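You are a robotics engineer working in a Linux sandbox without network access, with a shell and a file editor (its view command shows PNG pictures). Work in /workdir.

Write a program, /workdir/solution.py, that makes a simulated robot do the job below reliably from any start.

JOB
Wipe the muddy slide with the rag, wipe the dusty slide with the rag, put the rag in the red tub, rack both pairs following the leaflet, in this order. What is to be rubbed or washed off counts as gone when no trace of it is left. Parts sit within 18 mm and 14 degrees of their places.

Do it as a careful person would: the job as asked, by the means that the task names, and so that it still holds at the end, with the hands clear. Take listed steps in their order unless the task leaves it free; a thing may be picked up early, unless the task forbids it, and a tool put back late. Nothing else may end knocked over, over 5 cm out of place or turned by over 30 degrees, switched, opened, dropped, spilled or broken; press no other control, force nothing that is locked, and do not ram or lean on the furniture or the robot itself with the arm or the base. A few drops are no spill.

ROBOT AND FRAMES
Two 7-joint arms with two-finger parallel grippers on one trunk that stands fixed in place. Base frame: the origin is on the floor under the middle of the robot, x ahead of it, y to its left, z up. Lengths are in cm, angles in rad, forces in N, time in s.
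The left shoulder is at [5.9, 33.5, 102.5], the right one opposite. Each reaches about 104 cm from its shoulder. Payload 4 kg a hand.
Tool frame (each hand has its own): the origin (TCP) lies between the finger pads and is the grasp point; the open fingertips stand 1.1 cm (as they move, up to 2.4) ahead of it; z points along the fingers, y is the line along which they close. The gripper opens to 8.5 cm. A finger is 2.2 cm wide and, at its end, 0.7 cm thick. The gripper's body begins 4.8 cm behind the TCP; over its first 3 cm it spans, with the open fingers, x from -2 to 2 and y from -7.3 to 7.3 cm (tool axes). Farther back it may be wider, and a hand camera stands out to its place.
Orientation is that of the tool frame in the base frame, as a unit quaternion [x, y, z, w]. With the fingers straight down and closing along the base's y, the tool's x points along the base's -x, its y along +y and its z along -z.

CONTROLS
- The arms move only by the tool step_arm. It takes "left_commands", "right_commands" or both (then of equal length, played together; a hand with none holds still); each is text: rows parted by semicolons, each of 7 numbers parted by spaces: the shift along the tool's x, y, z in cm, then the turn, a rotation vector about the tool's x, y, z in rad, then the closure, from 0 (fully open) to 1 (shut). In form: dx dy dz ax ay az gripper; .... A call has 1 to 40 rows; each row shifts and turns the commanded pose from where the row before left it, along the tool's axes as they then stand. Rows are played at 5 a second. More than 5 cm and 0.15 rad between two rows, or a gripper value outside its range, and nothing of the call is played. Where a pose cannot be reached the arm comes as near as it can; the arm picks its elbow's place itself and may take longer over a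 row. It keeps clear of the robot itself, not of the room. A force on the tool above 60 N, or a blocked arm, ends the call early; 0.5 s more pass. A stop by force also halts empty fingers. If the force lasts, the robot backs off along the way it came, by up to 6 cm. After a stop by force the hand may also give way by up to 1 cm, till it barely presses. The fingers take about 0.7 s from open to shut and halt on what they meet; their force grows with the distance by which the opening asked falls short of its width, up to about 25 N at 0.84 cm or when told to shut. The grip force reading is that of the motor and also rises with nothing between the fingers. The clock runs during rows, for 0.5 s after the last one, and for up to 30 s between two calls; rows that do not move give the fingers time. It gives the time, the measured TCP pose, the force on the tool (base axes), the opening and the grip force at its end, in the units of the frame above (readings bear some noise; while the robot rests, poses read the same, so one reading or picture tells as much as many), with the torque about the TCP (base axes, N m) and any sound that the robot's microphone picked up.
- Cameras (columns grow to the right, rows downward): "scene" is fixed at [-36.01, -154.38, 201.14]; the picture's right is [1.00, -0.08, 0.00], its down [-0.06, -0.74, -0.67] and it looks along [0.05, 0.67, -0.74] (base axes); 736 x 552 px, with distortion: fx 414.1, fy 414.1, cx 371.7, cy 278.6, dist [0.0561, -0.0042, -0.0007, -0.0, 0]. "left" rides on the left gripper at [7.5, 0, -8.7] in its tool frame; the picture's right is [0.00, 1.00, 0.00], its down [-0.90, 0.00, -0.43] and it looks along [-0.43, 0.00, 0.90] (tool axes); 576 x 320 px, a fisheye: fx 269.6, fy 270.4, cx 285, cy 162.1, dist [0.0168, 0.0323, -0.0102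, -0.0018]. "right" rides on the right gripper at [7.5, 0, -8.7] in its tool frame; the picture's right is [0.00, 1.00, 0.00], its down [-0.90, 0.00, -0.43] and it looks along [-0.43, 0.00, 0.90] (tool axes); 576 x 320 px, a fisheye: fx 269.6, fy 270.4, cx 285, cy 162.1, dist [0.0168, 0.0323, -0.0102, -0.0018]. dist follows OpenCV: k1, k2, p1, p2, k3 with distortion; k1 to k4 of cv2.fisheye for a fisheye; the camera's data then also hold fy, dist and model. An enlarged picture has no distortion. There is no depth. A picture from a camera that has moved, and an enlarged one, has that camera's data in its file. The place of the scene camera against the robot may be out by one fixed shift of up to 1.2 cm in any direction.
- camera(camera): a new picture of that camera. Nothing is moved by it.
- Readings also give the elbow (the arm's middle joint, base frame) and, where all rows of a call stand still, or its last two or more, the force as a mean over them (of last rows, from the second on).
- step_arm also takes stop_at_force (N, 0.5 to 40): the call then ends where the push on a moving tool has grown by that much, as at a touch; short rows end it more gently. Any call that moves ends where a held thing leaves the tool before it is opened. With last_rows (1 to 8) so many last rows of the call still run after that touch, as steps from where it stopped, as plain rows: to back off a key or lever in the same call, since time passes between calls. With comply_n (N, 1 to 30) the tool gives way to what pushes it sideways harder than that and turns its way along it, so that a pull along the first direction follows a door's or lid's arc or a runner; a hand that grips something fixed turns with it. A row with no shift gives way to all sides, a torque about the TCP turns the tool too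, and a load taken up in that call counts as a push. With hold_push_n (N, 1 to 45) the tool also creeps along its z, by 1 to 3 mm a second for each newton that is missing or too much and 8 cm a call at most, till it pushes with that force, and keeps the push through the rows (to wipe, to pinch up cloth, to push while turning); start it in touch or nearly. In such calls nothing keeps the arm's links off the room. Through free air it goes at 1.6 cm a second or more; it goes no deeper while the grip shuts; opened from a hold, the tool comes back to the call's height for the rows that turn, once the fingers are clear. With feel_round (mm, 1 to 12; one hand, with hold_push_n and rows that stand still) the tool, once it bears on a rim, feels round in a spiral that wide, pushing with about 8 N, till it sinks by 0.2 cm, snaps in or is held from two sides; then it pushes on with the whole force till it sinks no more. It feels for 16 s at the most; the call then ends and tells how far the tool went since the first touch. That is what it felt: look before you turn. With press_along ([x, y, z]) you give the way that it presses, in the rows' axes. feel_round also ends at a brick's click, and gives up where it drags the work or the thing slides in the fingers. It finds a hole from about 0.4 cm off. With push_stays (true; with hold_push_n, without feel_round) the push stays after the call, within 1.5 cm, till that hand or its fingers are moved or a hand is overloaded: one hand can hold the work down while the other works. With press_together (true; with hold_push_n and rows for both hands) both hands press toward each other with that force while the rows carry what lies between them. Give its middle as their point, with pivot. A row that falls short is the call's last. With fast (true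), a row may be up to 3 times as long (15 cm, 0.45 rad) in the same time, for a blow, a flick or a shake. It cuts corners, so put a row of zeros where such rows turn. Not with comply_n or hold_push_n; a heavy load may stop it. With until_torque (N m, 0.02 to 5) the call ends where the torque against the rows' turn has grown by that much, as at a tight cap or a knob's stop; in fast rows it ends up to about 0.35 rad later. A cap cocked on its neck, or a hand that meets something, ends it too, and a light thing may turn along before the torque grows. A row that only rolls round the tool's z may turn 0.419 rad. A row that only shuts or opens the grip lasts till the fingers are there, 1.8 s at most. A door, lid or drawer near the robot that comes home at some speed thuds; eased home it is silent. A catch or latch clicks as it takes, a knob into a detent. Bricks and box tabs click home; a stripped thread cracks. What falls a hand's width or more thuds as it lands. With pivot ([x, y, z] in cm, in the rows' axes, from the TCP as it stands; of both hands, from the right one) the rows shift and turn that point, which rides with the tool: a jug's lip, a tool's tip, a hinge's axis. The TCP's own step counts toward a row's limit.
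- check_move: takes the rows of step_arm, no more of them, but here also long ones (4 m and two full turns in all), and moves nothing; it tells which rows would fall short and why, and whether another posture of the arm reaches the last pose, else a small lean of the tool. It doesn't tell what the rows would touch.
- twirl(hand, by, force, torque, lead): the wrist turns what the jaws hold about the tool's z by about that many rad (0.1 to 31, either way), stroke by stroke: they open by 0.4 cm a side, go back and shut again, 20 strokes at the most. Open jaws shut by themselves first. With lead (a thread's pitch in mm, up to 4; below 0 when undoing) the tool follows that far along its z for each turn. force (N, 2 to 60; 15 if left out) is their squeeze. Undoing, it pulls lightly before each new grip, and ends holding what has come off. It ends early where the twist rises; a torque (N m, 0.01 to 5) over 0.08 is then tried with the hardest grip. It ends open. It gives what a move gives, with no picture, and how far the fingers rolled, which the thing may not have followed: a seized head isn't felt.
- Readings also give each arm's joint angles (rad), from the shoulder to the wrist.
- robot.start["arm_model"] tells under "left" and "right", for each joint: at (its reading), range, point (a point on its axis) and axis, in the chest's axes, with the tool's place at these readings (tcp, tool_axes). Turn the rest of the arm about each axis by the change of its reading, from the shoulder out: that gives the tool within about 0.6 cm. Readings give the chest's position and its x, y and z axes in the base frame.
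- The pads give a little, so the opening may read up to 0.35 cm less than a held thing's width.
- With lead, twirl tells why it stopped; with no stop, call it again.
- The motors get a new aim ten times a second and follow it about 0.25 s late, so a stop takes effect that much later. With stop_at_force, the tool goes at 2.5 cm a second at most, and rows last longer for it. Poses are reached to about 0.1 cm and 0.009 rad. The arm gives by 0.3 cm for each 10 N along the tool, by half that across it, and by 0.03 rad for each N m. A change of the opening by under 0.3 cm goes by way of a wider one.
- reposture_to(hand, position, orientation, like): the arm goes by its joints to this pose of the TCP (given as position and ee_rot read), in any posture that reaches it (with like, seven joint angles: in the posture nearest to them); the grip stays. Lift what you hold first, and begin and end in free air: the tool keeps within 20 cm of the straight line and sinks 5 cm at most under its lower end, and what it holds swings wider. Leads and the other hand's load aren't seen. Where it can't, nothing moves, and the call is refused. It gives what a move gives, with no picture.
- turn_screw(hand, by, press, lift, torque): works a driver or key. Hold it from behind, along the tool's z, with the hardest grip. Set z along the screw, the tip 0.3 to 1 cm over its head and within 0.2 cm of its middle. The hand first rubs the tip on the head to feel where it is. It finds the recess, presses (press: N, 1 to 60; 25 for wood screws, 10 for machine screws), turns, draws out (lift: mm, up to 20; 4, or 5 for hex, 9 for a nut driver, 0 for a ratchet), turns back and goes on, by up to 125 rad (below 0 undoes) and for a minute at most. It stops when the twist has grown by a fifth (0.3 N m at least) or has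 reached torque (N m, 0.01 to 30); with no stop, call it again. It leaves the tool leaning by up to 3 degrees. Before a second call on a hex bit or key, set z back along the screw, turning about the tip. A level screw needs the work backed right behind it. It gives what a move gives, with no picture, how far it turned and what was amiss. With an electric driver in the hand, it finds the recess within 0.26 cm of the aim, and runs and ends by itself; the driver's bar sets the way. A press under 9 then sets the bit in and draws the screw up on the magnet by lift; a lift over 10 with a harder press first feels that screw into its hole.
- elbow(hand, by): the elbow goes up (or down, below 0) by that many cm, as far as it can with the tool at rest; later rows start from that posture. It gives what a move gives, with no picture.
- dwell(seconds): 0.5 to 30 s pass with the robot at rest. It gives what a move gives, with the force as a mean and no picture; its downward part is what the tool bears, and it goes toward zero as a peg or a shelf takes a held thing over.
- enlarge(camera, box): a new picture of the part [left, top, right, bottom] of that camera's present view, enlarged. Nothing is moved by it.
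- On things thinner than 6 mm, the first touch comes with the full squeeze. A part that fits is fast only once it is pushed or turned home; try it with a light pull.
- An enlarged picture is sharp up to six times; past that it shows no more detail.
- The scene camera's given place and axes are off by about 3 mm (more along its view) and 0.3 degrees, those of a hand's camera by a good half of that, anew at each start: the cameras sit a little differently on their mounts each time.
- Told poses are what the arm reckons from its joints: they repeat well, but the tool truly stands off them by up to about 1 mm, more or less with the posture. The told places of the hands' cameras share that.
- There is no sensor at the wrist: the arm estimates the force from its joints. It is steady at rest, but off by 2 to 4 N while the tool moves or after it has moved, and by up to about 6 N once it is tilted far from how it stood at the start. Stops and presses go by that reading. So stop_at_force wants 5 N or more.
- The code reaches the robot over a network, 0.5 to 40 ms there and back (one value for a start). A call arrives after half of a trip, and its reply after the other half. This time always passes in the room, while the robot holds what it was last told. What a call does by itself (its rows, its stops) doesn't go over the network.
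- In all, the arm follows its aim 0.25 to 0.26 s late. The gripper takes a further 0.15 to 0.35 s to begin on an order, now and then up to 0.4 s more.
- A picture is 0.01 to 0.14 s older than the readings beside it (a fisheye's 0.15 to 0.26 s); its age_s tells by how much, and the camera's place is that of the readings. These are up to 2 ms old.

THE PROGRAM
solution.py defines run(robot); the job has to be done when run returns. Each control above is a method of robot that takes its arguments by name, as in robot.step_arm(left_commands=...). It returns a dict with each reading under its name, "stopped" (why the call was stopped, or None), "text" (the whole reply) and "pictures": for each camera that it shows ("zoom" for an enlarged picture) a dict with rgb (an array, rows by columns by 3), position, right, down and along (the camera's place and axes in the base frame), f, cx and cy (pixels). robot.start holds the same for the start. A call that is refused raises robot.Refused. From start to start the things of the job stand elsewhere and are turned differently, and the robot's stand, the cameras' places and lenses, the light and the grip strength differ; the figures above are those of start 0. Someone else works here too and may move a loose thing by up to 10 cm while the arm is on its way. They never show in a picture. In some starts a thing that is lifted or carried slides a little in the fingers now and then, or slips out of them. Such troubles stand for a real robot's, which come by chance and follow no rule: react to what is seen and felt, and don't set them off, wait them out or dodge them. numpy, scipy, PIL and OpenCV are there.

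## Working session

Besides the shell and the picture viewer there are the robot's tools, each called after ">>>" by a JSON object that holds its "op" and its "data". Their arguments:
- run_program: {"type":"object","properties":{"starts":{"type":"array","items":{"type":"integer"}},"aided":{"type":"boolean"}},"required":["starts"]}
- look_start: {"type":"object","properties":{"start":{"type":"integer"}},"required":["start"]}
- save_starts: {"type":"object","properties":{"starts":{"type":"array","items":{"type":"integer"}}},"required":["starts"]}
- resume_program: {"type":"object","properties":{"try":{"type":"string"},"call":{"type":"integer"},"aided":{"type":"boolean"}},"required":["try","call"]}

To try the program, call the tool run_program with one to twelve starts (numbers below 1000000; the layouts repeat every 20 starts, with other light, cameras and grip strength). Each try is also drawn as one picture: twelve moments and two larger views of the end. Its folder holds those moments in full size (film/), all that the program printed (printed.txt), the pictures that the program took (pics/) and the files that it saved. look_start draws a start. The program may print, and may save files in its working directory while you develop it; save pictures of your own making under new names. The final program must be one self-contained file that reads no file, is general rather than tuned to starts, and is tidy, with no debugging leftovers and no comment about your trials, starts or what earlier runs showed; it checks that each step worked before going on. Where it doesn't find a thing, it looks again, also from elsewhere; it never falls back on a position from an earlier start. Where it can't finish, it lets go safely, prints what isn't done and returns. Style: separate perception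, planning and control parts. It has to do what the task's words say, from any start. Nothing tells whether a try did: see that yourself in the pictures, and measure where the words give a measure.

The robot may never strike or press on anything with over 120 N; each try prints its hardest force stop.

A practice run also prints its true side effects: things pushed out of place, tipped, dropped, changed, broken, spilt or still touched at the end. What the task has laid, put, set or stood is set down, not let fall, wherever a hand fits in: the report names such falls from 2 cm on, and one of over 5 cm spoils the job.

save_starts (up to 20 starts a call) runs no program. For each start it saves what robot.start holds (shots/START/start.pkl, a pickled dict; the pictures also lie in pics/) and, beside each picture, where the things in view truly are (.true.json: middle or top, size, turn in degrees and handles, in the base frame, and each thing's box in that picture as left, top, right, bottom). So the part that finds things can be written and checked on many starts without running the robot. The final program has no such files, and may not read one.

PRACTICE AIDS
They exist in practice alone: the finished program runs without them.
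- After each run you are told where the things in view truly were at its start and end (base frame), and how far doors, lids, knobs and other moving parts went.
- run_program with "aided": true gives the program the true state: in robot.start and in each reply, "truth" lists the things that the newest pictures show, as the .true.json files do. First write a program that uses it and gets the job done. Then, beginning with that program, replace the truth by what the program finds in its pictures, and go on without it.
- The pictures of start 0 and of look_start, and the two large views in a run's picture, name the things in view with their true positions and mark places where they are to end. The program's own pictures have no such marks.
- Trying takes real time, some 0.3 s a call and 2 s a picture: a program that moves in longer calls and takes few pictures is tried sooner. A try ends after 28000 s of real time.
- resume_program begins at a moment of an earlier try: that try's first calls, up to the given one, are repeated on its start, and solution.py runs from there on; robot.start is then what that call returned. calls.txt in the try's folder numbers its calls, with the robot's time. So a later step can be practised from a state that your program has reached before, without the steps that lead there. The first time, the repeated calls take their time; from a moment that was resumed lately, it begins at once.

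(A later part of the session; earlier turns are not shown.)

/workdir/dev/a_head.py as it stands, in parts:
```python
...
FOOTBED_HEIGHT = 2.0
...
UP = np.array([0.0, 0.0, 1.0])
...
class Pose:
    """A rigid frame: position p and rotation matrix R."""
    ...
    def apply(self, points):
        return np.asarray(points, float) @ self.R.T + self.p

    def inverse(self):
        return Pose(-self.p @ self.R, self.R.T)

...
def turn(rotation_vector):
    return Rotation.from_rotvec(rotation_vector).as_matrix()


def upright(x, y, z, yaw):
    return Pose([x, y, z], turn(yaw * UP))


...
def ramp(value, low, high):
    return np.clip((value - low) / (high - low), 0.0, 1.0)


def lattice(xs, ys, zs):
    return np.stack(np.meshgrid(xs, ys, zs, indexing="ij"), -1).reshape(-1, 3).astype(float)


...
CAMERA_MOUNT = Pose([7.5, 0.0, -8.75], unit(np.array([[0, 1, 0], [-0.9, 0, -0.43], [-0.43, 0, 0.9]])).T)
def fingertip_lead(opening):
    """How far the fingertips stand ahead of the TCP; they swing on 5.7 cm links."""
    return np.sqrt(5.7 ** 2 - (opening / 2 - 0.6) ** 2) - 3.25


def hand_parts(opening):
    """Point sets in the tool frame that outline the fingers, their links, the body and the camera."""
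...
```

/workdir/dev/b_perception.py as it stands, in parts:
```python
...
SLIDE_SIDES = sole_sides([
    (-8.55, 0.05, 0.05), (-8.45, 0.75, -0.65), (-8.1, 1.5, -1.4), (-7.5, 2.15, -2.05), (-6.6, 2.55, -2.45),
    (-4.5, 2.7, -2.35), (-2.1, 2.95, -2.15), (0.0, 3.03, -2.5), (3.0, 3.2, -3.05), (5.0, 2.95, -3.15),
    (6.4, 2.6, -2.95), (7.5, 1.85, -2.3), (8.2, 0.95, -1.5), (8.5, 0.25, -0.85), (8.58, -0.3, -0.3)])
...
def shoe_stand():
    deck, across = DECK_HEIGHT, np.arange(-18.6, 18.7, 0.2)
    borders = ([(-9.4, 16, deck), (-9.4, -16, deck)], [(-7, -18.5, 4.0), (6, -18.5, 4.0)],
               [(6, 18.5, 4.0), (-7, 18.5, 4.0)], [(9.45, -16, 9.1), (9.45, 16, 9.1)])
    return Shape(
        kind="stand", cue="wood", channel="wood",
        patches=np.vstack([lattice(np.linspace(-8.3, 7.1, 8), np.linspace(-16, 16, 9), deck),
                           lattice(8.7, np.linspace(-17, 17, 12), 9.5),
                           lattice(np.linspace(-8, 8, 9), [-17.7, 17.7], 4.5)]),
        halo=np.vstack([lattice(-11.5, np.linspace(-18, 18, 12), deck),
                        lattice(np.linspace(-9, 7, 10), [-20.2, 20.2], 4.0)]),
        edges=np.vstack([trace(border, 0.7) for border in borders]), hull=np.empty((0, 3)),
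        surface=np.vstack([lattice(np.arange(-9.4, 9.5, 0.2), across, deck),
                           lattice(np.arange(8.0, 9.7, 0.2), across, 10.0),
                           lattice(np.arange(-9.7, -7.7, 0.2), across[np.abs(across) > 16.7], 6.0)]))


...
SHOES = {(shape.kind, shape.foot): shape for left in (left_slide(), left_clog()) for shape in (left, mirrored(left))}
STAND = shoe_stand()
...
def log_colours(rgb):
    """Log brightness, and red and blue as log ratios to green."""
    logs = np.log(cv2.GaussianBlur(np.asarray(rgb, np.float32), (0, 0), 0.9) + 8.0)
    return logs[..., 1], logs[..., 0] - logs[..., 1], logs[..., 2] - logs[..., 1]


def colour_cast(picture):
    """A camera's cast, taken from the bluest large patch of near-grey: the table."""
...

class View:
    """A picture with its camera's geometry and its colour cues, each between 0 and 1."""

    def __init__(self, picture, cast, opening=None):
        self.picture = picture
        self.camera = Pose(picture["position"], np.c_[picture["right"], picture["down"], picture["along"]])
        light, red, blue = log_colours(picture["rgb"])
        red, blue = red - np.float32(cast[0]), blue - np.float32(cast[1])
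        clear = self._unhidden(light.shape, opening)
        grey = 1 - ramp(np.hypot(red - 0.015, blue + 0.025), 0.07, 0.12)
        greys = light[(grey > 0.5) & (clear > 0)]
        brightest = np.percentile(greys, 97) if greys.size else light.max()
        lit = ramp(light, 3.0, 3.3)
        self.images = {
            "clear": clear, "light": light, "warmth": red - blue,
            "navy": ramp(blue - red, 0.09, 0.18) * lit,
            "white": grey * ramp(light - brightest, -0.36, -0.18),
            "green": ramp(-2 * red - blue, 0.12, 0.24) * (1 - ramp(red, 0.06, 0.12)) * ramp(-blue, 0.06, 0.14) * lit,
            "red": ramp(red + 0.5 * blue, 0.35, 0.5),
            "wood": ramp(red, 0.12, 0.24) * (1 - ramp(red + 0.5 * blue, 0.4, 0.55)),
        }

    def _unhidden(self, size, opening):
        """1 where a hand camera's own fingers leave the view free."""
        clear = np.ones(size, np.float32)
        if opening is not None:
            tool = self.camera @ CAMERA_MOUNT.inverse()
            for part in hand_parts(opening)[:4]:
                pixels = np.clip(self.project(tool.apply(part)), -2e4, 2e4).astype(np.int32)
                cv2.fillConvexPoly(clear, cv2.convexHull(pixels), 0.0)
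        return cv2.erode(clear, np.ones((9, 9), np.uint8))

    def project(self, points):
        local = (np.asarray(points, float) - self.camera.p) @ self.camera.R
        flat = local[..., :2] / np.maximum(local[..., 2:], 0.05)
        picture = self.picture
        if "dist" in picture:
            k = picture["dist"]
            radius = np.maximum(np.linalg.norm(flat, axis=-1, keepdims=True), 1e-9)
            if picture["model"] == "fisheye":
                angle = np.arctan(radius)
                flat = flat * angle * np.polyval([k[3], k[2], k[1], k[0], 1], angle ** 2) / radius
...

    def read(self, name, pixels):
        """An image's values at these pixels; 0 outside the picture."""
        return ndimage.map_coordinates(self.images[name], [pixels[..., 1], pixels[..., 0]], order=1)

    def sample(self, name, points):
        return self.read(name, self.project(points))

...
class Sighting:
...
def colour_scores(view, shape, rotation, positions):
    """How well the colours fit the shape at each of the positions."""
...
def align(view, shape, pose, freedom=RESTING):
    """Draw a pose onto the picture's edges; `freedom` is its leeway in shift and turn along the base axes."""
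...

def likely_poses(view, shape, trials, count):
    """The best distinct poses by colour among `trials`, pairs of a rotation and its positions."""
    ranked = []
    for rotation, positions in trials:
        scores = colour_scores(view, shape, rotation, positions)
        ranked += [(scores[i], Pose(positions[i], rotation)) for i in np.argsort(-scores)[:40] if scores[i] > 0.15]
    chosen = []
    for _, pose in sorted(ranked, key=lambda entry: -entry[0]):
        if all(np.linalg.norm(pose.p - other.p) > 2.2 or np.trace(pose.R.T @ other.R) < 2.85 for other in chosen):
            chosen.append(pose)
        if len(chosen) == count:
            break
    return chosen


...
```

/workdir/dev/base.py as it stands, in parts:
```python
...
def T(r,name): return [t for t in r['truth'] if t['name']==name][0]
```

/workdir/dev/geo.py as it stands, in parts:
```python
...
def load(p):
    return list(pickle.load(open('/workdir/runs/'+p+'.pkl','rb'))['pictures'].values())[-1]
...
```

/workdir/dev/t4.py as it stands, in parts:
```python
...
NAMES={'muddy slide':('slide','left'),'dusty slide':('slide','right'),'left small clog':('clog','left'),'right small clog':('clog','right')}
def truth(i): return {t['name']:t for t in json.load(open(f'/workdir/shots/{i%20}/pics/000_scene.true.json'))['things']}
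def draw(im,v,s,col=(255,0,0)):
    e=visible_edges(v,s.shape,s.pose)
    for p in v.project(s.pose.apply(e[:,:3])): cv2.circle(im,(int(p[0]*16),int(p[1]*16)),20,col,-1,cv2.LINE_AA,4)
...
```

```bash
cd /workdir && cat dev/base.py dev/t4.py dev/mont.py dev/geo.py; cat solution.py | tail -60; ls runs
```

```text
import numpy as np, cv2, pickle
from scipy.spatial.transform import Rotation as Rot

def down(yaw_deg, tilt_deg=0.0):
    """fingers down; yaw 0: tool x = -x base. tilt>0: fingers lean toward the heading (yaw) direction"""
    R0 = np.array([[-1,0,0],[0,1,0],[0,0,-1.]])
    return Rot.from_euler('z', yaw_deg, degrees=True).as_matrix() @ Rot.from_euler('y', -tilt_deg, degrees=True).as_matrix() @ R0

class Arm:
    def __init__(s, robot, hand, st):
        s.robot, s.hand, s.st = robot, hand, st
        s.sync(); s.g = 0.0 if st['r'][hand+'_width']>8.3 else 1.0
    def sync(s):
        r = s.st['r']
        s.p = np.array(r[s.hand+'_position'], float); s.R = Rot.from_quat(r[s.hand+'_ee_rot']).as_matrix()
    def rows(s, p, R, g, step=4.0, turn=0.14, p0=None, R0=None):
        p0 = s.p if p0 is None else p0; R0 = s.R if R0 is None else R0
        rv = Rot.from_matrix(R0.T@R).as_rotvec()
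        n = int(max(1, np.ceil(np.linalg.norm(p-p0)/step), np.ceil(np.linalg.norm(rv)/turn)))
        out=[]; Rc=R0
        for i in range(n):
            out.append([*(Rc.T@(p-p0)/n), *(rv/n), g]); Rc = Rc@Rot.from_rotvec(rv/n).as_matrix()
        return out
    def play(s, rows, **kw):
        for i in range(0,len(rows),40):
            txt='; '.join(' '.join(f'{v:.4f}' for v in r) for r in rows[i:i+40])
            r = s.robot.step_arm(**{s.hand+'_commands':txt}, **kw); s.st['r']=r
            if r['stopped']: print('STOP', r['stopped']); break
        s.sync()
        return r
    def go(s, p=None, R=None, g=None, step=4.0, still=1, **kw):
        s.sync()
        p = s.p if p is None else np.array(p,float); R = s.R if R is None else R
        if g is not None: s.g=g
        r = s.play(s.rows(p,R,s.g,step)+[[0,0,0,0,0,0,s.g]]*still, **kw)
        h=s.hand
        print(h,'t',r['t'],'want',np.round(p,1),'got',r[h+'_position'],'rerr %.3f'%np.linalg.norm(Rot.from_matrix(s.R.T@R).as_rotvec()),'F',r[h+'_force'],'w',r[h+'_width'],r[h+'_finger_force'],'q',r[h+'_joint angles'])
        return r
def snap(robot, cam, name):
    r = robot.camera(camera=cam)
    pickle.dump(r, open(name+'.pkl','wb'))
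    return r
def campose(cam, target, yaw):
    cam=np.array(cam,float); al=np.array(target,float)-cam; al/=np.linalg.norm(al)
    right=np.array([-np.sin(np.radians(yaw)),np.cos(np.radians(yaw)),0]); right-=al*(al@right); right/=np.linalg.norm(right)
    dn=np.cross(al,right)
    C=np.array([[0,1,0],[-0.9022,0,-0.4314],[-0.4314,0,0.9022]]).T
    R=np.c_[right,dn,al]@C.T
    R=Rot.from_matrix(R).as_matrix()
    return cam-R@np.array([7.5,0,-8.8]),R
def zoom(robot,cam,name,box):
    r=robot.enlarge(camera=cam,box=[int(b) for b in box]); pickle.dump(r,open(name+'.pkl','wb')); return r
def cb(h,cx=288,cy=160): return [cx-h,cy-h,cx+h,cy+h]
SC={}
def szoom(robot,name,p,h=45):
    if 'c' not in SC: SC['c']=robot.start['pictures'].get('scene') or robot.camera(camera='scene')['pictures']['scene']
    c=SC['c']; d=np.array(p)-c['position']; x,y=d@c['right']/(d@c['along']),d@c['down']/(d@c['along'])
    k=1+c['dist'][0]*(x*x+y*y) if 'dist' in c else 1
    return zoom(robot,'scene',name,cb(h,c['cx']+c['f']*x*k,c['cy']+c['f']*y*k))
def tr(r,*names):
    for t in r['truth']:
        if t['name'] in names: print('   ',{k:v for k,v in t.items() if k not in('size','corners','box')})
def T(r,name): return [t for t in r['truth'] if t['name']==name][0]
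import pickle,json,time,glob,sys
exec(open('/workdir/dev/a_head.py').read()+open('/workdir/dev/b_perception.py').read())
NAMES={'muddy slide':('slide','left'),'dusty slide':('slide','right'),'left small clog':('clog','left'),'right small clog':('clog','right')}
def truth(i): return {t['name']:t for t in json.load(open(f'/workdir/shots/{i%20}/pics/000_scene.true.json'))['things']}
def draw(im,v,s,col=(255,0,0)):
    e=visible_edges(v,s.shape,s.pose)
    for p in v.project(s.pose.apply(e[:,:3])): cv2.circle(im,(int(p[0]*16),int(p[1]*16)),20,col,-1,cv2.LINE_AA,4)
if __name__=='__main__':
  ims=[]
  files=[(5,f'006_start5/{n}') for n in('m0','m1','m2','m3','n1')]+[(5,'004_start5/rclog_side')]+[(i,f'007_start{i}/{n}') for i in(0,4,7,12,15,19) for n in('r1','l1','l2')]
  for i,f in files:
    s=pickle.load(open(f'/workdir/shots/{i}/start.pkl','rb')); th=truth(i)
    cam='left' if '/l' in f else 'right'
    pic=list(pickle.load(open(f'/workdir/runs/{f}.pkl','rb'))['pictures'].values())[0]
    v=View(pic,colour_cast(s['pictures'][cam]),8.5); im=(pic['rgb']*(0.6+0.4*v.images['clear'][...,None])).astype(np.uint8); im[...,0][v.images['clear']==0]+=60
    out=f
    for n,(k,ft) in NAMES.items():
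        c=np.array(th[n]['centre'])
        if v.sample('clear',c[None])[0]<.5 or 'l2' in f: continue
        t=time.time(); r=find(v,[SHOES[k,'left'],SHOES[k,'right']],c,7,on_table); t=time.time()-t
        if not r: out+=f' | {n} none'; continue
        b=r[0]; o=max([x.match for x in r if x.shape is not b.shape]+[0]); w=max([x.match for x in r if separation(x.pose,b.pose)[0]>1.5 or separation(x.pose,b.pose)[1]>.3]+[0])
        out+=f' | {n[:5]} {"OK" if b.shape.foot==ft else "WRONG"} {np.round(b.pose.p[:2]-c[:2],1)} {np.degrees(wrap(b.pose.yaw-np.radians(th[n]["yaw"]))):.0f} m{b.match:.2f}/{o:.2f}/{w:.2f} s{b.seen:.1f}'
        draw(im,v,b)
    if 'l2' in f:
        tub=np.array(th['tub']['top']); c=tub+[-.5,30.5,0]; t=time.time()
        b=find(v,[STAND],c,10,on_table,np.radians([-10,0,10]),2)[0]; draw(im,v,b); out+=f' stand {np.round(b.pose.p-c,2)} {np.degrees(b.pose.yaw):.1f} {b.match:.2f} {b.seen:.2f}'
        b=find(v,[TUB],tub,10,on_table,np.radians([-10,0,10]),2)[0]; draw(im,v,b,(0,255,0)); out+=f' tub {np.round(b.pose.p-tub,2)} {b.match:.2f} {b.seen:.2f}'
    print(out); ims.append(im[:576,:576] if im.shape[0]==576 else cv2.resize(im,(576,576)))
  ims=[ims[k] for k in (1,2,3,5,15,17)]
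  cv2.imwrite('/workdir/pics/v.png',np.vstack([np.hstack(ims[:3]),np.hstack(ims[3:])])[...,::-1])
import sys,pickle,numpy as np,cv2
# mont.py dir cols names...
d=sys.argv[1]; cols=int(sys.argv[2]); ims=[]
for n in sys.argv[3:]:
    if n.endswith('.png'): im=cv2.imread(f'{d}/{n}')[...,::-1]
    else: im=list(pickle.load(open(f'{d}/{n}.pkl','rb'))['pictures'].values())[-1]['rgb']
    im=np.ascontiguousarray(im[::-1,::-1]); cv2.putText(im,n,(4,14),0,0.5,(255,255,0),1); ims.append(im)
H=max(i.shape[0] for i in ims); W=max(i.shape[1] for i in ims)
rows=-(-len(ims)//cols); out=np.zeros((rows*H,cols*W,3),np.uint8)
for k,i in enumerate(ims): out[k//cols*H:k//cols*H+i.shape[0],k%cols*W:k%cols*W+i.shape[1]]=i
cv2.imwrite('/workdir/pics/v.png',out[...,::-1])
import pickle,numpy as np,cv2
def load(p):
    return list(pickle.load(open('/workdir/runs/'+p+'.pkl','rb'))['pictures'].values())[-1]
def proj(c,P):
    d=np.asarray(P,float)-c['position']; x,y,z=d@c['right'],d@c['down'],d@c['along']
    return np.stack([c['cx']+c['f']*x/z,c['cy']+c['f']*y/z],-1)
def world(pose,P):
    P=np.asarray(P,float); a=np.radians(pose[2]); R=np.array([[np.cos(a),-np.sin(a),0],[np.sin(a),np.cos(a),0],[0,0,1]])
    return P@R.T+[pose[0],pose[1],74]
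def ortho(c,pose,z,S=45,L=9.5,W=4.5):
    X,Y=np.meshgrid(np.arange(-L,L,1/S),-np.arange(-W,W,1/S))
    Z=z(X) if callable(z) else X*0+z
    uv=proj(c,world(pose,np.stack([X,Y,Z],-1))).astype(np.float32)
    o=cv2.remap(c['rgb'],uv[...,0],uv[...,1],cv2.INTER_CUBIC); g=o.copy()
    for x in range(-int(L),int(L)+1): cv2.line(g,(int((x+L)*S),0),(int((x+L)*S),9999),(0,255,255),1); cv2.putText(o,str(x),(int((x+L)*S)+2,12),0,.45,(255,255,0))
    for y in range(-int(W),int(W)+1): cv2.line(g,(0,int((W-y)*S)),(9999,int((W-y)*S)),(0,255,255),1); cv2.putText(o,str(y),(2,int((W-y)*S)),0,.45,(255,255,0))
    return cv2.addWeighted(o,.75,g,.25,0)
def tri(obs,pose):
    A=np.zeros((3,3));b=np.zeros(3)
    for c,(u,v) in obs:
        d=c['right']*(u-c['cx'])/c['f']+c['down']*(v-c['cy'])/c['f']+c['along']; d/=np.linalg.norm(d)
        M=np.eye(3)-np.outer(d,d);A+=M;b+=M@c['position']
    p=np.linalg.solve(A,b)-[pose[0],pose[1],74]; a=np.radians(pose[2])
    return np.round([np.cos(a)*p[0]+np.sin(a)*p[1],-np.sin(a)*p[0]+np.cos(a)*p[1],p[2]],2)
            out.append([*(Rc.T@(p-p0)/n), *(rv/n), g]); Rc = Rc@Rot.from_rotvec(rv/n).as_matrix()
        return out
    def play(s, rows, **kw):
        for i in range(0,len(rows),40):
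            txt='; '.join(' '.join(f'{v:.4f}' for v in r) for r in rows[i:i+40])
            r = s.robot.step_arm(**{s.hand+'_commands':txt}, **kw); s.st['r']=r
            if r['stopped']: print('STOP', r['stopped']); break
        s.sync()
        return r
    def go(s, p=None, R=None, g=None, step=4.0, still=1, **kw):
        s.sync()
        p = s.p if p is None else np.array(p,float); R = s.R if R is None else R
        if g is not None: s.g=g
        r = s.play(s.rows(p,R,s.g,step)+[[0,0,0,0,0,0,s.g]]*still, **kw)
        h=s.hand
        print(h,'t',r['t'],'want',np.round(p,1),'got',r[h+'_position'],'rerr %.3f'%np.linalg.norm(Rot.from_matrix(s.R.T@R).as_rotvec()),'F',r[h+'_force'],'w',r[h+'_width'],r[h+'_finger_force'],'q',r[h+'_joint angles'])
        return r
def snap(robot, cam, name):
    r = robot.camera(camera=cam)
    pickle.dump(r, open(name+'.pkl','wb'))
    return r
def campose(cam, target, yaw):
    cam=np.array(cam,float); al=np.array(target,float)-cam; al/=np.linalg.norm(al)
    right=np.array([-np.sin(np.radians(yaw)),np.cos(np.radians(yaw)),0]); right-=al*(al@right); right/=np.linalg.norm(right)
    dn=np.cross(al,right)
    C=np.array([[0,1,0],[-0.9022,0,-0.4314],[-0.4314,0,0.9022]]).T
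    R=np.c_[right,dn,al]@C.T
    R=Rot.from_matrix(R).as_matrix()
    return cam-R@np.array([7.5,0,-8.8]),R
def zoom(robot,cam,name,box):
    r=robot.enlarge(camera=cam,box=[int(b) for b in box]); pickle.dump(r,open(name+'.pkl','wb')); return r
def cb(h,cx=288,cy=160): return [cx-h,cy-h,cx+h,cy+h]
SC={}
def szoom(robot,name,p,h=45):
    if 'c' not in SC: SC['c']=robot.start['pictures'].get('scene') or robot.camera(camera='scene')['pictures']['scene']
    c=SC['c']; d=np.array(p)-c['position']; x,y=d@c['right']/(d@c['along']),d@c['down']/(d@c['along'])
    k=1+c['dist'][0]*(x*x+y*y) if 'dist' in c else 1
    return zoom(robot,'scene',name,cb(h,c['cx']+c['f']*x*k,c['cy']+c['f']*y*k))
def tr(r,*names):
    for t in r['truth']:
        if t['name'] in names: print('   ',{k:v for k,v in t.items() if k not in('size','corners','box')})
def T(r,name): return [t for t in r['truth'] if t['name']==name][0]
def lean(yaw,tilt,toward):
    ax=np.array([np.sin(np.radians(toward)),-np.cos(np.radians(toward)),0])
    return Rot.from_rotvec(ax*np.radians(tilt)).as_matrix()@down(yaw)
def run(robot):
    st={'r':robot.start}
    L=Arm(robot,'left',st); R=Arm(robot,'right',st)
    tub=np.array(T(robot.start,'tub')['top'])
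    for h,s in(('left',1),('right',-1)):
        try:
            r=robot.reposture_to(hand=h,position=[45,s*36,110],orientation=list(Rot.from_matrix(lean(180,15,0)).as_quat()),like=[0,0.2,0,1.6,0,1.1,0]); st['r']=r
            print(r['t'],r[h+'_joint angles'])
        except robot.Refused as e: print('refused',e)
    x,y=tub[0]-.5,tub[1]+30.5
    R.go([x-22,y-20,104],lean(180,25,0)); snap(robot,'right','r0')
    R.go([x-24,y-8,99],lean(180,25,0)); zoom(robot,'right','r1',cb(130))
    R.go([45,-45,108])
    L.go([x-24,y+14,99],lean(180,25,0)); zoom(robot,'left','l1',cb(130))
    L.go([x-10,y+3,104],lean(180,38,0)); zoom(robot,'left','l2',[108,0,468,260])
002_start5
003_start5
004_start5
005_start5
006_start5
007_start0
007_start12
007_start15
007_start19
007_start4
007_start7
```

View /workdir/start0/pics/000_scene.png

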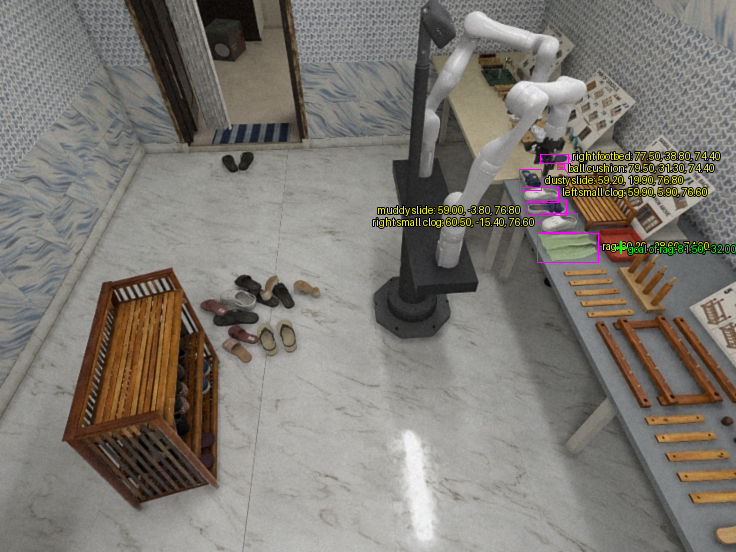

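```bash
cd /workdir && python - <<'E'
import json,pickle,numpy as np
for i in range(20):
    th={t['name']:t for t in json.load(open(f'shots/{i}/pics/000_scene.true.json'))['things']}
    s=''
    for n in ('muddy slide','dusty slide','left small clog','right small clog','rag'):
        t=th[n]; c=t.get('centre',t.get('top')); s+=f" | {c[0]:.0f},{c[1]:.0f},{t.get('yaw',0):.0f}"
    t=th['tub']; 
    print(i,'rack',np.round(np.array(t['top'])[:2]+[-.5,30.5],1),s)
print(list(th)); print(th['rag']); print(th['tub']); print([t for n,t in th.items() if 'stand' in n]); print(th['muddy slide'])
s=pickle.load(open('shots/0/start.pkl','rb')); print(s.keys()); print(s['arm_model'])
E
```

```text
0 rack [81.  -1.5]  | 59,-4,-6 | 59,20,-86 | 60,6,177 | 60,-15,-174 | 60,-29,0
1 rack [76.  -1.5]  | 52,-3,3 | 55,17,-1 | 56,7,177 | 56,-14,180 | 55,-29,0
2 rack [71.   8.5]  | 49,6,3 | 47,26,-2 | 49,16,-179 | 51,-3,-180 | 50,-19,0
3 rack [76.   3.5]  | 56,2,-1 | 55,22,0 | 52,12,-173 | 53,-9,-171 | 55,-24,0
4 rack [66.   3.5]  | 43,2,2 | 42,22,-1 | 43,12,178 | 44,-9,-175 | 45,-24,0
5 rack [66.   3.5]  | 45,0,-2 | 43,21,7 | 44,10,-178 | 42,-9,-178 | 45,-24,0
6 rack [66.  13.5]  | 45,12,-3 | 44,31,-3 | 44,22,179 | 43,2,-174 | 45,-14,0
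7 rack [76.   8.5]  | 55,6,4 | 56,26,-2 | 54,15,-178 | 54,-5,-180 | 55,-19,0
8 rack [71.  13.5]  | 50,10,0 | 42,37,-21 | 50,20,179 | 48,0,-175 | 50,-14,0
9 rack [76.  18.5]  | 54,16,0 | 56,36,-5 | 52,25,-177 | 54,6,178 | 55,-9,0
10 rack [71.  13.5]  | 48,12,1 | 49,34,159 | 48,21,178 | 51,2,-177 | 50,-14,0
11 rack [71.  -1.5]  | 50,-4,0 | 44,20,-70 | 48,5,176 | 50,-14,-178 | 50,-29,0
12 rack [76.  18.5]  | 54,16,3 | 49,42,-29 | 54,26,-178 | 54,6,178 | 55,-9,0
13 rack [71.  18.5]  | 51,16,-1 | 47,36,-6 | 49,26,178 | 51,7,-179 | 50,-9,0
14 rack [71.   3.5]  | 51,1,5 | 49,21,-4 | 48,11,-170 | 52,-10,-177 | 50,-24,0
15 rack [76.   3.5]  | 53,0,-2 | 57,28,-74 | 56,13,-178 | 52,-9,-178 | 55,-24,0
16 rack [76.   3.5]  | 53,1,8 | 54,21,6 | 56,11,-178 | 53,-10,177 | 55,-24,0
17 rack [76.   8.5]  | 54,6,2 | 54,24,-3 | 55,15,177 | 52,-4,-173 | 55,-19,0
18 rack [76.   3.5]  | 54,1,3 | 56,21,15 | 55,11,-179 | 55,-10,175 | 55,-24,0
19 rack [71.  18.5]  | 51,16,1 | 48,42,-134 | 51,24,179 | 52,6,-179 | 50,-9,0
['rag', 'muddy slide', 'dusty slide', 'tub', 'left small clog', 'right small clog', 'heel cushion', 'right footbed', 'right sandal sole', 'ball cushion', 'heel cup', 'toe strap']
{'name': 'rag', 'centre': [50.2, -8.6, 74.6], 'corners': [[39.7, 0.5, 74.1], [40.0, -17.3, 74.1], [60.9, -13.2, 74.1], [60.0, -2.7, 75.2]], 'top_z': 76.4, 'own_corners': [[39.7, 0.5, 74.1], [40.0, -17.3, 74.1], [60.9, -13.2, 74.1], [60.1, -3.1, 74.1]], 'lies_open': 0.74, 'box': [232, 261, 283, 288]}
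{'name': 'tub', 'top': [71.5, -12.0, 74.4], 'size': [16.4, 15.4], 'yaw': -90.0}
[]
{'name': 'muddy slide', 'centre': [50.6, 15.6, 76.8], 'size': [17.2, 6.6, 5.6], 'yaw': 1.0, 'tilt': 0, 'foot_top_z': [74.0, 79.6], 'box': [230, 307, 275, 325]}
dict_keys(['stopped', 'text', 't', 'left_position', 'left_ee_rot', 'left_force', 'left_torque', 'left_width', 'left_finger_force', 'left_joint angles', 'left_elbow', 'right_position', 'right_ee_rot', 'right_force', 'right_torque', 'right_width', 'right_finger_force', 'right_joint angles', 'right_elbow', 'chest position', 'chest axes', 'pictures', 'arm_model'])
{'left': {'at': [-0.27751, 0.45099, -0.80512, 1.41791, 0.32358, 1.40848, 2.61223], 'range': [[-3.05433, 3.05433], [-2.19911, 2.19911], [-3.05433, 3.05433], [0.03491, 2.53073], [-3.05433, 3.05433], [-2.04204, 2.04204], [-3.05433, 3.05433]], 'point': [[6.0, 33.0, -12.84], [5.85, 33.52, 0.0], [14.5, 36.64, 18.94], [23.04, 38.62, 38.07], [40.52, 27.7, 34.91], [49.53, 22.41, 33.2], [49.52, 22.38, 16.45]], 'axis': [[0.0, 0.0, -1.0], [-0.274, 0.9617, 0.0], [0.4191, 0.1194, 0.9], [0.4341, 0.8443, -0.3142], [0.852, -0.4981, -0.1614], [0.5046, 0.8633, -0.0003], [0.0, -0.0003, -1.0]], 'slides': [False, False, False, False, False, False, False], 'tcp': [49.52, 22.38, 2.25], 'tool_axes': [[-1.0, -0.0003, 0.0], [-0.0003, 1.0, -0.0003], [0.0, -0.0003, -1.0]]}, 'right': {'at': [0.01414, 0.37106, -0.66968, 1.48772, 0.2323, 1.36293, 2.44381], 'range': [[-3.05433, 3.05433], [-2.19911, 2.19911], [-3.05433, 3.05433], [0.03491, 2.53073], [-3.05433, 3.05433], [-2.04204, 2.04204], [-3.05433, 3.05433]], 'point': [[6.0, -33.0, -12.84], [6.01, -33.54, 0.0], [13.64, -34.07, 19.61], [20.89, -33.47, 39.36], [36.14, -19.86, 35.21], [44.07, -13.18, 33.03], [44.06, -13.16, 16.28]], 'axis': [[0.0, 0.0, 1.0], [-0.0141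, 0.9999, 0.0], [-0.3625, -0.0051, -0.932], [-0.5895, 0.7758, 0.2251], [-0.7494, -0.6292, 0.2059], [-0.6431, 0.7658, -0.0003], [-0.0005, 0.0, 1.0]], 'slides': [False, False, False, False, False, False, False], 'tcp': [44.07, -13.16, 2.08], 'tool_axes': [[-1.0, -0.0007, -0.0005], [-0.0007, 1.0, 0.0], [0.0005, 0.0, -1.0]]}}
```

```bash
cd /workdir && ls runs/006_start5 runs/006_start5/pics | head -70; cat runs/006_start5/pics/$(ls runs/006_start5/pics | grep json | sed -n 5p); echo; head -5 runs/006_start5/calls.txt | cut -c1-200; grep -l "stand" shots/*/pics/*.true.json | wc -l; python - <<'E'
import json,pickle,glob
for f in glob.glob('/workdir/shots/5/pics/*.true.json'):
    print([t for t in json.load(open(f))['things'] if 'stand' in t['name']])
print({tuple(pickle.load(open(f'/workdir/shots/{i}/start.pkl','rb'))['chest position']) for i in range(20)})
E
python dev/mont.py runs/006_start5 4 w w0 w1 n1 hand t0 t1 t2; df -h /workdir | tail -1
```

```text
runs/006_start5:
calls.txt
film
film.png
hand.pkl
m0.pkl
m1.pkl
m2.pkl
m3.pkl
n0.pkl
n1.pkl
n2.pkl
n3.pkl
pics
printed.txt
solution.py
t0.pkl
t1.pkl
t2.pkl
w.pkl
w0.pkl
w1.pkl
w2.pkl
w_in.pkl

runs/006_start5/pics:
000_left.json
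000_left.png
000_right.json
000_right.png
000_scene.json
000_scene.png
007_zoom.json
007_zoom.png
008_zoom.json
008_zoom.png
012_zoom.json
012_zoom.png
013_zoom.json
013_zoom.png
015_zoom.json
015_zoom.png
016_zoom.json
016_zoom.png
018_zoom.json
018_zoom.png
019_zoom.json
019_zoom.png
022_zoom.json
022_zoom.png
033_zoom.json
033_zoom.png
037_zoom.json
037_zoom.png
041_zoom.json
041_zoom.png
048_zoom.json
048_zoom.png
056_zoom.json
056_zoom.png
060_right.json
060_right.png
063_right.json
063_right.png
066_right.json
066_right.png
{"position": [55.53, -9.07, 104.78], "right": [-0.0011, -1.0, 0.0014], "down": [-0.9021, 0.0016, 0.4315], "along": [-0.4315, -0.0008, -0.9021], "f": 764.6, "cx": 548.6, "cy": 398.2, "age_s": 0.197}
1 3.2 s step_arm
2 6.3 s step_arm
3 9.4 s step_arm
4 12.5 s step_arm
5 12.5 s enlarge
24
[{'name': 'bamboo sandal stand', 'centre': [66.0, 3.5, 79.0], 'size': [37.6, 19.6, 10.0], 'yaw': -90.0, 'tilt': 0, 'foot_top_z': [74.0, 84.0], 'box': [549, 208, 630, 260]}]
[{'name': 'bamboo sandal stand', 'centre': [66.0, 3.5, 79.0], 'size': [37.6, 19.6, 10.0], 'yaw': -90.0, 'tilt': 0, 'foot_top_z': [74.0, 84.0], 'box': [311, 131, 526, 273]}]
[{'name': 'bamboo sandal stand', 'centre': [66.0, 3.5, 79.0], 'size': [37.6, 19.6, 10.0], 'yaw': -90.0, 'tilt': 0, 'foot_top_z': [74.0, 84.0], 'box': [43, 161, 251, 292]}]
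{(-0.01, -0.0, 102.48), (0.01, -0.02, 102.48), (0.0, 0.02, 102.5), (-0.0, -0.0, 102.48), (-0.0, 0.02, 102.49), (0.0, 0.01, 102.49), (0.01, 0.02, 102.48), (-0.01, -0.01, 102.48), (-0.01, -0.01, 102.46), (0.0, -0.0, 102.47), (0.01, 0.0, 102.48), (-0.03, -0.01, 102.47), (-0.0, -0.01, 102.47), (-0.0, 0.0, 102.49), (-0.02, 0.02, 102.47), (0.01, -0.01, 102.48)}
/dev/vda        252G  1.7G   80G   2% /
```

View /workdir/pics/v.png

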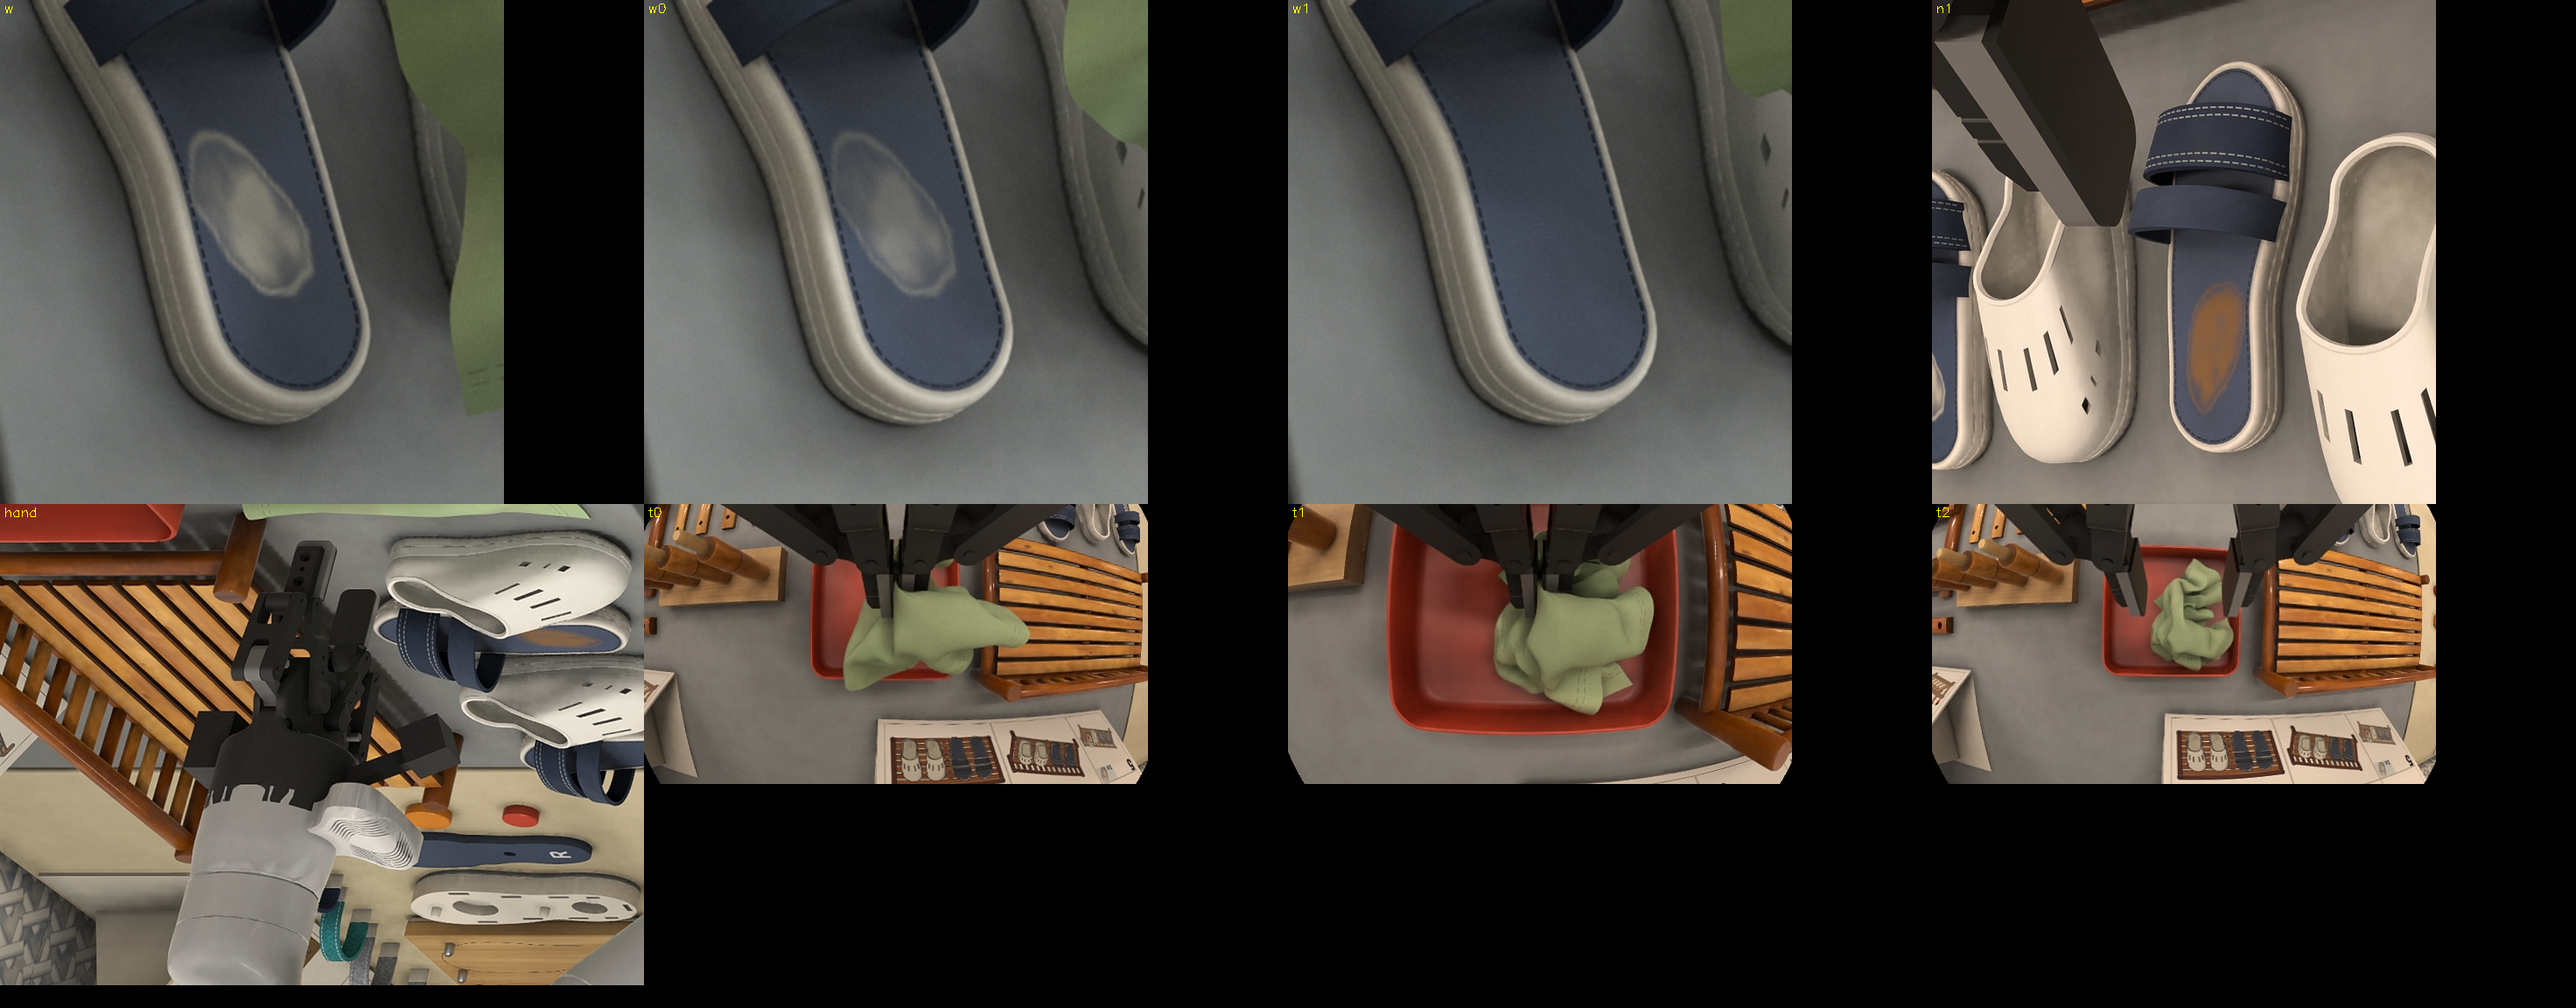

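```bash
cd /workdir && python - <<'E'
s=open('dev/b_perception.py').read()
old=s[s.index('class View:'):s.index('        light, red, blue = log_colours(picture["rgb"])\n        red, blue = red')]
new='''def camera_pose(picture):
    return Pose(picture["position"], np.c_[picture["right"], picture["down"], picture["along"]])


def to_pixels(picture, camera, points):
    """Where points show through a picture's lens from a camera pose."""
    local = (np.asarray(points, float) - camera.p) @ camera.R
    flat = local[..., :2] / np.maximum(local[..., 2:], 0.05)
    if picture.get("model") == "fisheye":
        radius = np.maximum(np.linalg.norm(flat, axis=-1, keepdims=True), 1e-9)
        angle = np.arctan(radius)
        flat = flat * angle * np.polyval([*picture["dist"][::-1], 1], angle ** 2) / radius
    return flat * [picture["f"], picture.get("fy", picture["f"])] + [picture["cx"], picture["cy"]]


class View:
    """A hand camera's picture with its geometry and its colour cues, each between 0 and 1."""

    def __init__(self, picture, cast, opening):
        self.picture = picture
        self.camera = camera_pose(picture)
'''
s=s.replace(old,new)
old=s[s.index('        clear = self._unhidden(light.shape, opening)'):s.index('    def read(self, name, pixels):')]
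new='''        lit = ramp(light, 3.0, 3.3)
        green = ramp(-2 * red - blue, 0.12, 0.24) * (1 - ramp(red, 0.06, 0.12)) * ramp(-blue, 0.06, 0.14) * lit
        past_fingers = self._past_fingers(light.shape, opening)
        clear = past_fingers * (cv2.blur(green, (9, 9)) < 0.3)
        grey = 1 - ramp(np.hypot(red - 0.015, blue + 0.025), 0.07, 0.12)
        greys = light[(grey > 0.5) & (clear > 0)]
        brightest = np.percentile(greys, 97) if greys.size else light.max()
        self.images = {
            "past fingers": past_fingers, "clear": clear, "light": light, "warmth": red - blue,
            "green": green * past_fingers,
            "navy": ramp(blue - red, 0.09, 0.18) * lit,
            "white": grey * ramp(light - brightest, -0.36, -0.18),
            "red": ramp(red + 0.5 * blue, 0.35, 0.5),
            "wood": ramp(red, 0.12, 0.24) * (1 - ramp(red + 0.5 * blue, 0.4, 0.55)),
        }

    def _past_fingers(self, size, opening):
        """1 where the hand's own fingers leave the view free."""
        free = np.ones(size, np.float32)
        tool = self.camera @ CAMERA_MOUNT.inverse()
        for part in hand_parts(opening)[:4]:
            pixels = np.clip(self.project(tool.apply(part)), -2e4, 2e4).astype(np.int32)
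            cv2.fillConvexPoly(free, cv2.convexHull(pixels), 0.0)
        return cv2.erode(free, np.ones((9, 9), np.uint8))

    def project(self, points):
        return to_pixels(self.picture, self.camera, points)

'''
s=s.replace(old,new)
old=s[s.index('def likely_poses('):]
new='''def likely_poses(view, shape, centre, radius, support, count):
    """The best distinct resting poses by colour near a place; `support` gives the height under points."""
    span = np.arange(-radius, radius + 0.1, 0.9)
    positions = lattice(centre[0] + span, centre[1] + span, 0)
    positions = positions[np.linalg.norm(positions[:, :2] - centre[:2], axis=1) <= radius]
    positions[:, 2] = support(positions)
    probes = shape.patches[::len(shape.patches) // 8]
    ranked = []
    for yaw in np.radians(np.arange(0, 360, 10) if shape.foot else np.arange(-40, 41, 8)):
        rotation = turn(yaw * UP)
        trials = positions[view.sample(shape.cue, positions[:, None] + probes @ rotation.T).mean(1) > 0.4]
        scores = colour_scores(view, shape, rotation, trials)
        ranked += [(scores[i], Pose(trials[i], rotation)) for i in np.argsort(-scores)[:40] if scores[i] > 0.15]
    chosen = []
    for _, pose in sorted(ranked, key=lambda entry: -entry[0]):
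        if all(np.linalg.norm(pose.p - other.p) > 5.5 for other in chosen):
            chosen.append(pose)
        if len(chosen) == count:
            break
    return chosen


def identify(view, shape, guess):
    """The best sighting near a guess; for a shoe either foot, and either way round."""
    if not shape.foot:
        return align(view, shape, align(view, shape, guess).pose)
    found = []
    for each in (SHOES[shape.kind, "left"], SHOES[shape.kind, "right"]):
        for rotation in (guess.R, guess.R @ turn(np.pi * UP)):
            trials = guess.apply(lattice(np.arange(-4, 4.1, 0.5), np.arange(-1, 1.1, 0.5), 0))
            best = trials[np.argmax(colour_scores(view, each, rotation, trials))]
            found += [align(view, each, Pose(best + slip * rotation[:, 0], rotation)) for slip in (-1.2, 0.0, 1.2)]
    return max(found, key=lambda sighting: sighting.match)


def has_white_sole(view, pose, shape):
    """Whether a light rim runs round the footbed, which a bare spare footbed lacks."""
    def light(offset):
        points = pose.apply(shape.edges[:, :3] - offset * np.cross(shape.edges[:, 3:], UP))
        return view.sample("light", points)

    clear = view.sample("clear", pose.apply(shape.edges[:, :3])) > 0.99
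    rim = np.max([light(offset) for offset in (0.12, 0.22, 0.32)], axis=0)
    return clear.sum() > 10 and np.median((rim - light(0.75))[clear]) > 0.03


# ---------------------------------------------------------------------------------------------
# Perception: stains and the rag
# ---------------------------------------------------------------------------------------------

@dataclass(eq=False)
class Stain:
    strength: float     # how much warmer it is than the navy footbed
    centre: np.ndarray  # in the slide's frame
    seen: float         # share of the heel's bed that is in view


def find_stain(view, slide):
    """The dirt on the open part of a slide's footbed."""
    xs = np.arange(-7.5, -0.3, 0.12)
    left, right = SLIDE_SIDES(xs).T[:, :, None]
    y = (left + right) / 2 + ((left - right) / 2 - 0.85) * np.linspace(-1, 1, 29)
    mirror = 1 if slide.shape.foot == "left" else -1
    points = np.stack(np.broadcast_arrays(xs[:, None], mirror * y, FOOTBED_HEIGHT), -1)
    clear = ndimage.minimum_filter(view.sample("clear", slide.pose.apply(points)), 7) > 0.99
    if clear.mean() < 0.2:
        return Stain(0.0, points.mean((0, 1)), 0.0)
    warmth = ndimage.gaussian_filter(view.sample("warmth", slide.pose.apply(points)), 2.0)[clear]
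    clean, dirty = np.percentile(warmth, [10, 92])
    return Stain(dirty - clean, points[clear][warmth >= (clean + dirty) / 2].mean(0), clear.mean())


@dataclass(eq=False)
class Cloth:
    cells: np.ndarray   # the places that it covers, seen from above
    middle: np.ndarray  # a place well within it


def find_rag(view, centre, radius):
    """The largest green patch about a place, taken to lie at that place's height."""
    step = 0.4
    span = np.arange(-radius, radius, step)
    cells = lattice(centre[0] + span, centre[1] + span, centre[2]).reshape(len(span), len(span), 3)
    labels, count = ndimage.label(ndimage.uniform_filter(view.sample("green", cells), 3) > 0.5)
    areas = np.bincount(labels.ravel())[1:] * step ** 2
    if count == 0 or areas.max() < 20:
        return None
    covered = labels == 1 + np.argmax(areas)
    depth = ndimage.distance_transform_edt(ndimage.binary_fill_holes(ndimage.binary_closing(covered, iterations=2)))
    core = cells[depth >= 0.7 * depth.max()]
    return Cloth(cells[covered], core[np.argmin(np.linalg.norm(core - cells[covered].mean(0), axis=1))])


def rag_share_below(view, tool):
    """How much of the space under the fingertips shows the rag."""
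    points = tool.apply([0, 0, fingertip_lead(0.0)]) + lattice([-1.5, 0, 1.5], [-1.5, 0, 1.5], [-2, -3.5, -5, -6.5])
    return view.sample("green", points).sum() / max(view.sample("past fingers", points).sum(), 1.0)


'''
s=s.replace(old,new)
s=s.replace("borders = ([(-9.4, 16, deck), (-9.4, -16, deck)]","borders = ([(-9.4, 16, deck), (-9.4, -16, deck)]")
open('dev/b_perception.py','w').write(s)
E
cat > dev/t5.py <<'E'
import pickle,json,time,glob,sys
exec(open('/workdir/dev/t4.py').read().split("if __name__")[0])
def V(i,f,cam,op=8.5):
    s=pickle.load(open(f'/workdir/shots/{i}/start.pkl','rb'))
    r=pickle.load(open(f'/workdir/runs/{f}.pkl','rb'))
    return View(list(r['pictures'].values())[0],colour_cast(s['pictures'][cam]),op),r
th=truth(5)
for f,cam,n in [('w','left','dusty slide'),('w0','left','dusty slide'),('w1','left','dusty slide'),('w2','left','dusty slide'),('n0','right','muddy slide'),('n1','right','muddy slide'),('n2','right','muddy slide')]:
    v,r=V(5,'006_start5/'+f,cam); t=th[n]; sh=SHOES[NAMES[n]]
    t0=time.time(); s=identify(v,sh,upright(*t['centre'][:2],74,np.radians(t['yaw']))); t0=time.time()-t0
    st=find_stain(v,s); print(f,s.shape.foot,round(s.match,2),round(s.seen,2),round(st.strength,3),st.centre.round(1),st.seen,has_white_sole(v,s.pose,s.shape),round(t0,2))
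v,r=V(5,'006_start5/t2','right',4.3); c=find_rag(v,np.array([66,-27,78]),20); print(c.middle,len(c.cells)*.16,c.cells.min(0),c.cells.max(0))
ims=[]
for i in (0,4,7,12,15,19):
    v,r=V(i,f'007_start{i}/r0','right'); c=find_rag(v,np.array([55,-20,75]),40); print(i,c.middle.round(1),truth(i)['rag']['centre'],len(c.cells)*.16)
    v,r=V(i,f'007_start{i}/l2','left'); c=np.array(truth(i)['tub']['top'])+[-.5,30.5,-.4]
    im=v.picture['rgb'].copy(); draw(im,v,Sighting(STAND,Pose(c),0,0),(0,255,255)); ims.append(im)
cv2.imwrite('/workdir/pics/v.png',cv2.resize(np.hstack([ims[0][100:500],ims[3][100:500]]),None,fx=1.6,fy=1.6)[...,::-1])
E
python dev/t5.py
```

```text
w right 1.0 0.76 0.296 [-3.8  0.1  2. ] 1.0 True 0.1
w0 right 1.0 0.76 0.249 [-3.8  0.1  2. ] 1.0 True 0.11
w1 right 1.0 0.76 0.06 [-2.3 -0.6  2. ] 1.0 True 0.07
w2 right 1.0 0.76 0.062 [-2.2 -0.7  2. ] 1.0 True 0.07
n0 left 0.96 1.0 0.732 [-3.8  0.   2. ] 1.0 True 0.08
n1 left 1.0 1.0 0.845 [-3.8  0.   2. ] 1.0 True 0.11
n2 left 0.97 0.94 0.641 [-3.8 -0.   2. ] 0.9101187111362352 True 0.1
[ 67.6 -25.   78. ] 83.36 [ 60.4 -29.4  78. ] [ 73.2 -19.8  78. ]
0 [ 60.2 -28.4  75. ] [60.2, -28.6, 74.6] 281.76
4 [ 45.  -23.6  75. ] [45.2, -23.6, 74.6] 275.04
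7 [ 55.  -18.4  75. ] [55.2, -18.6, 74.6] 281.12
12 [54.6 -8.4 75. ] [55.2, -8.6, 74.6] 281.28000000000003
15 [ 54.6 -23.2  75. ] [55.2, -23.6, 74.6] 278.72
19 [49.8 -8.4 75. ] [50.2, -8.6, 74.6] 280.64
```

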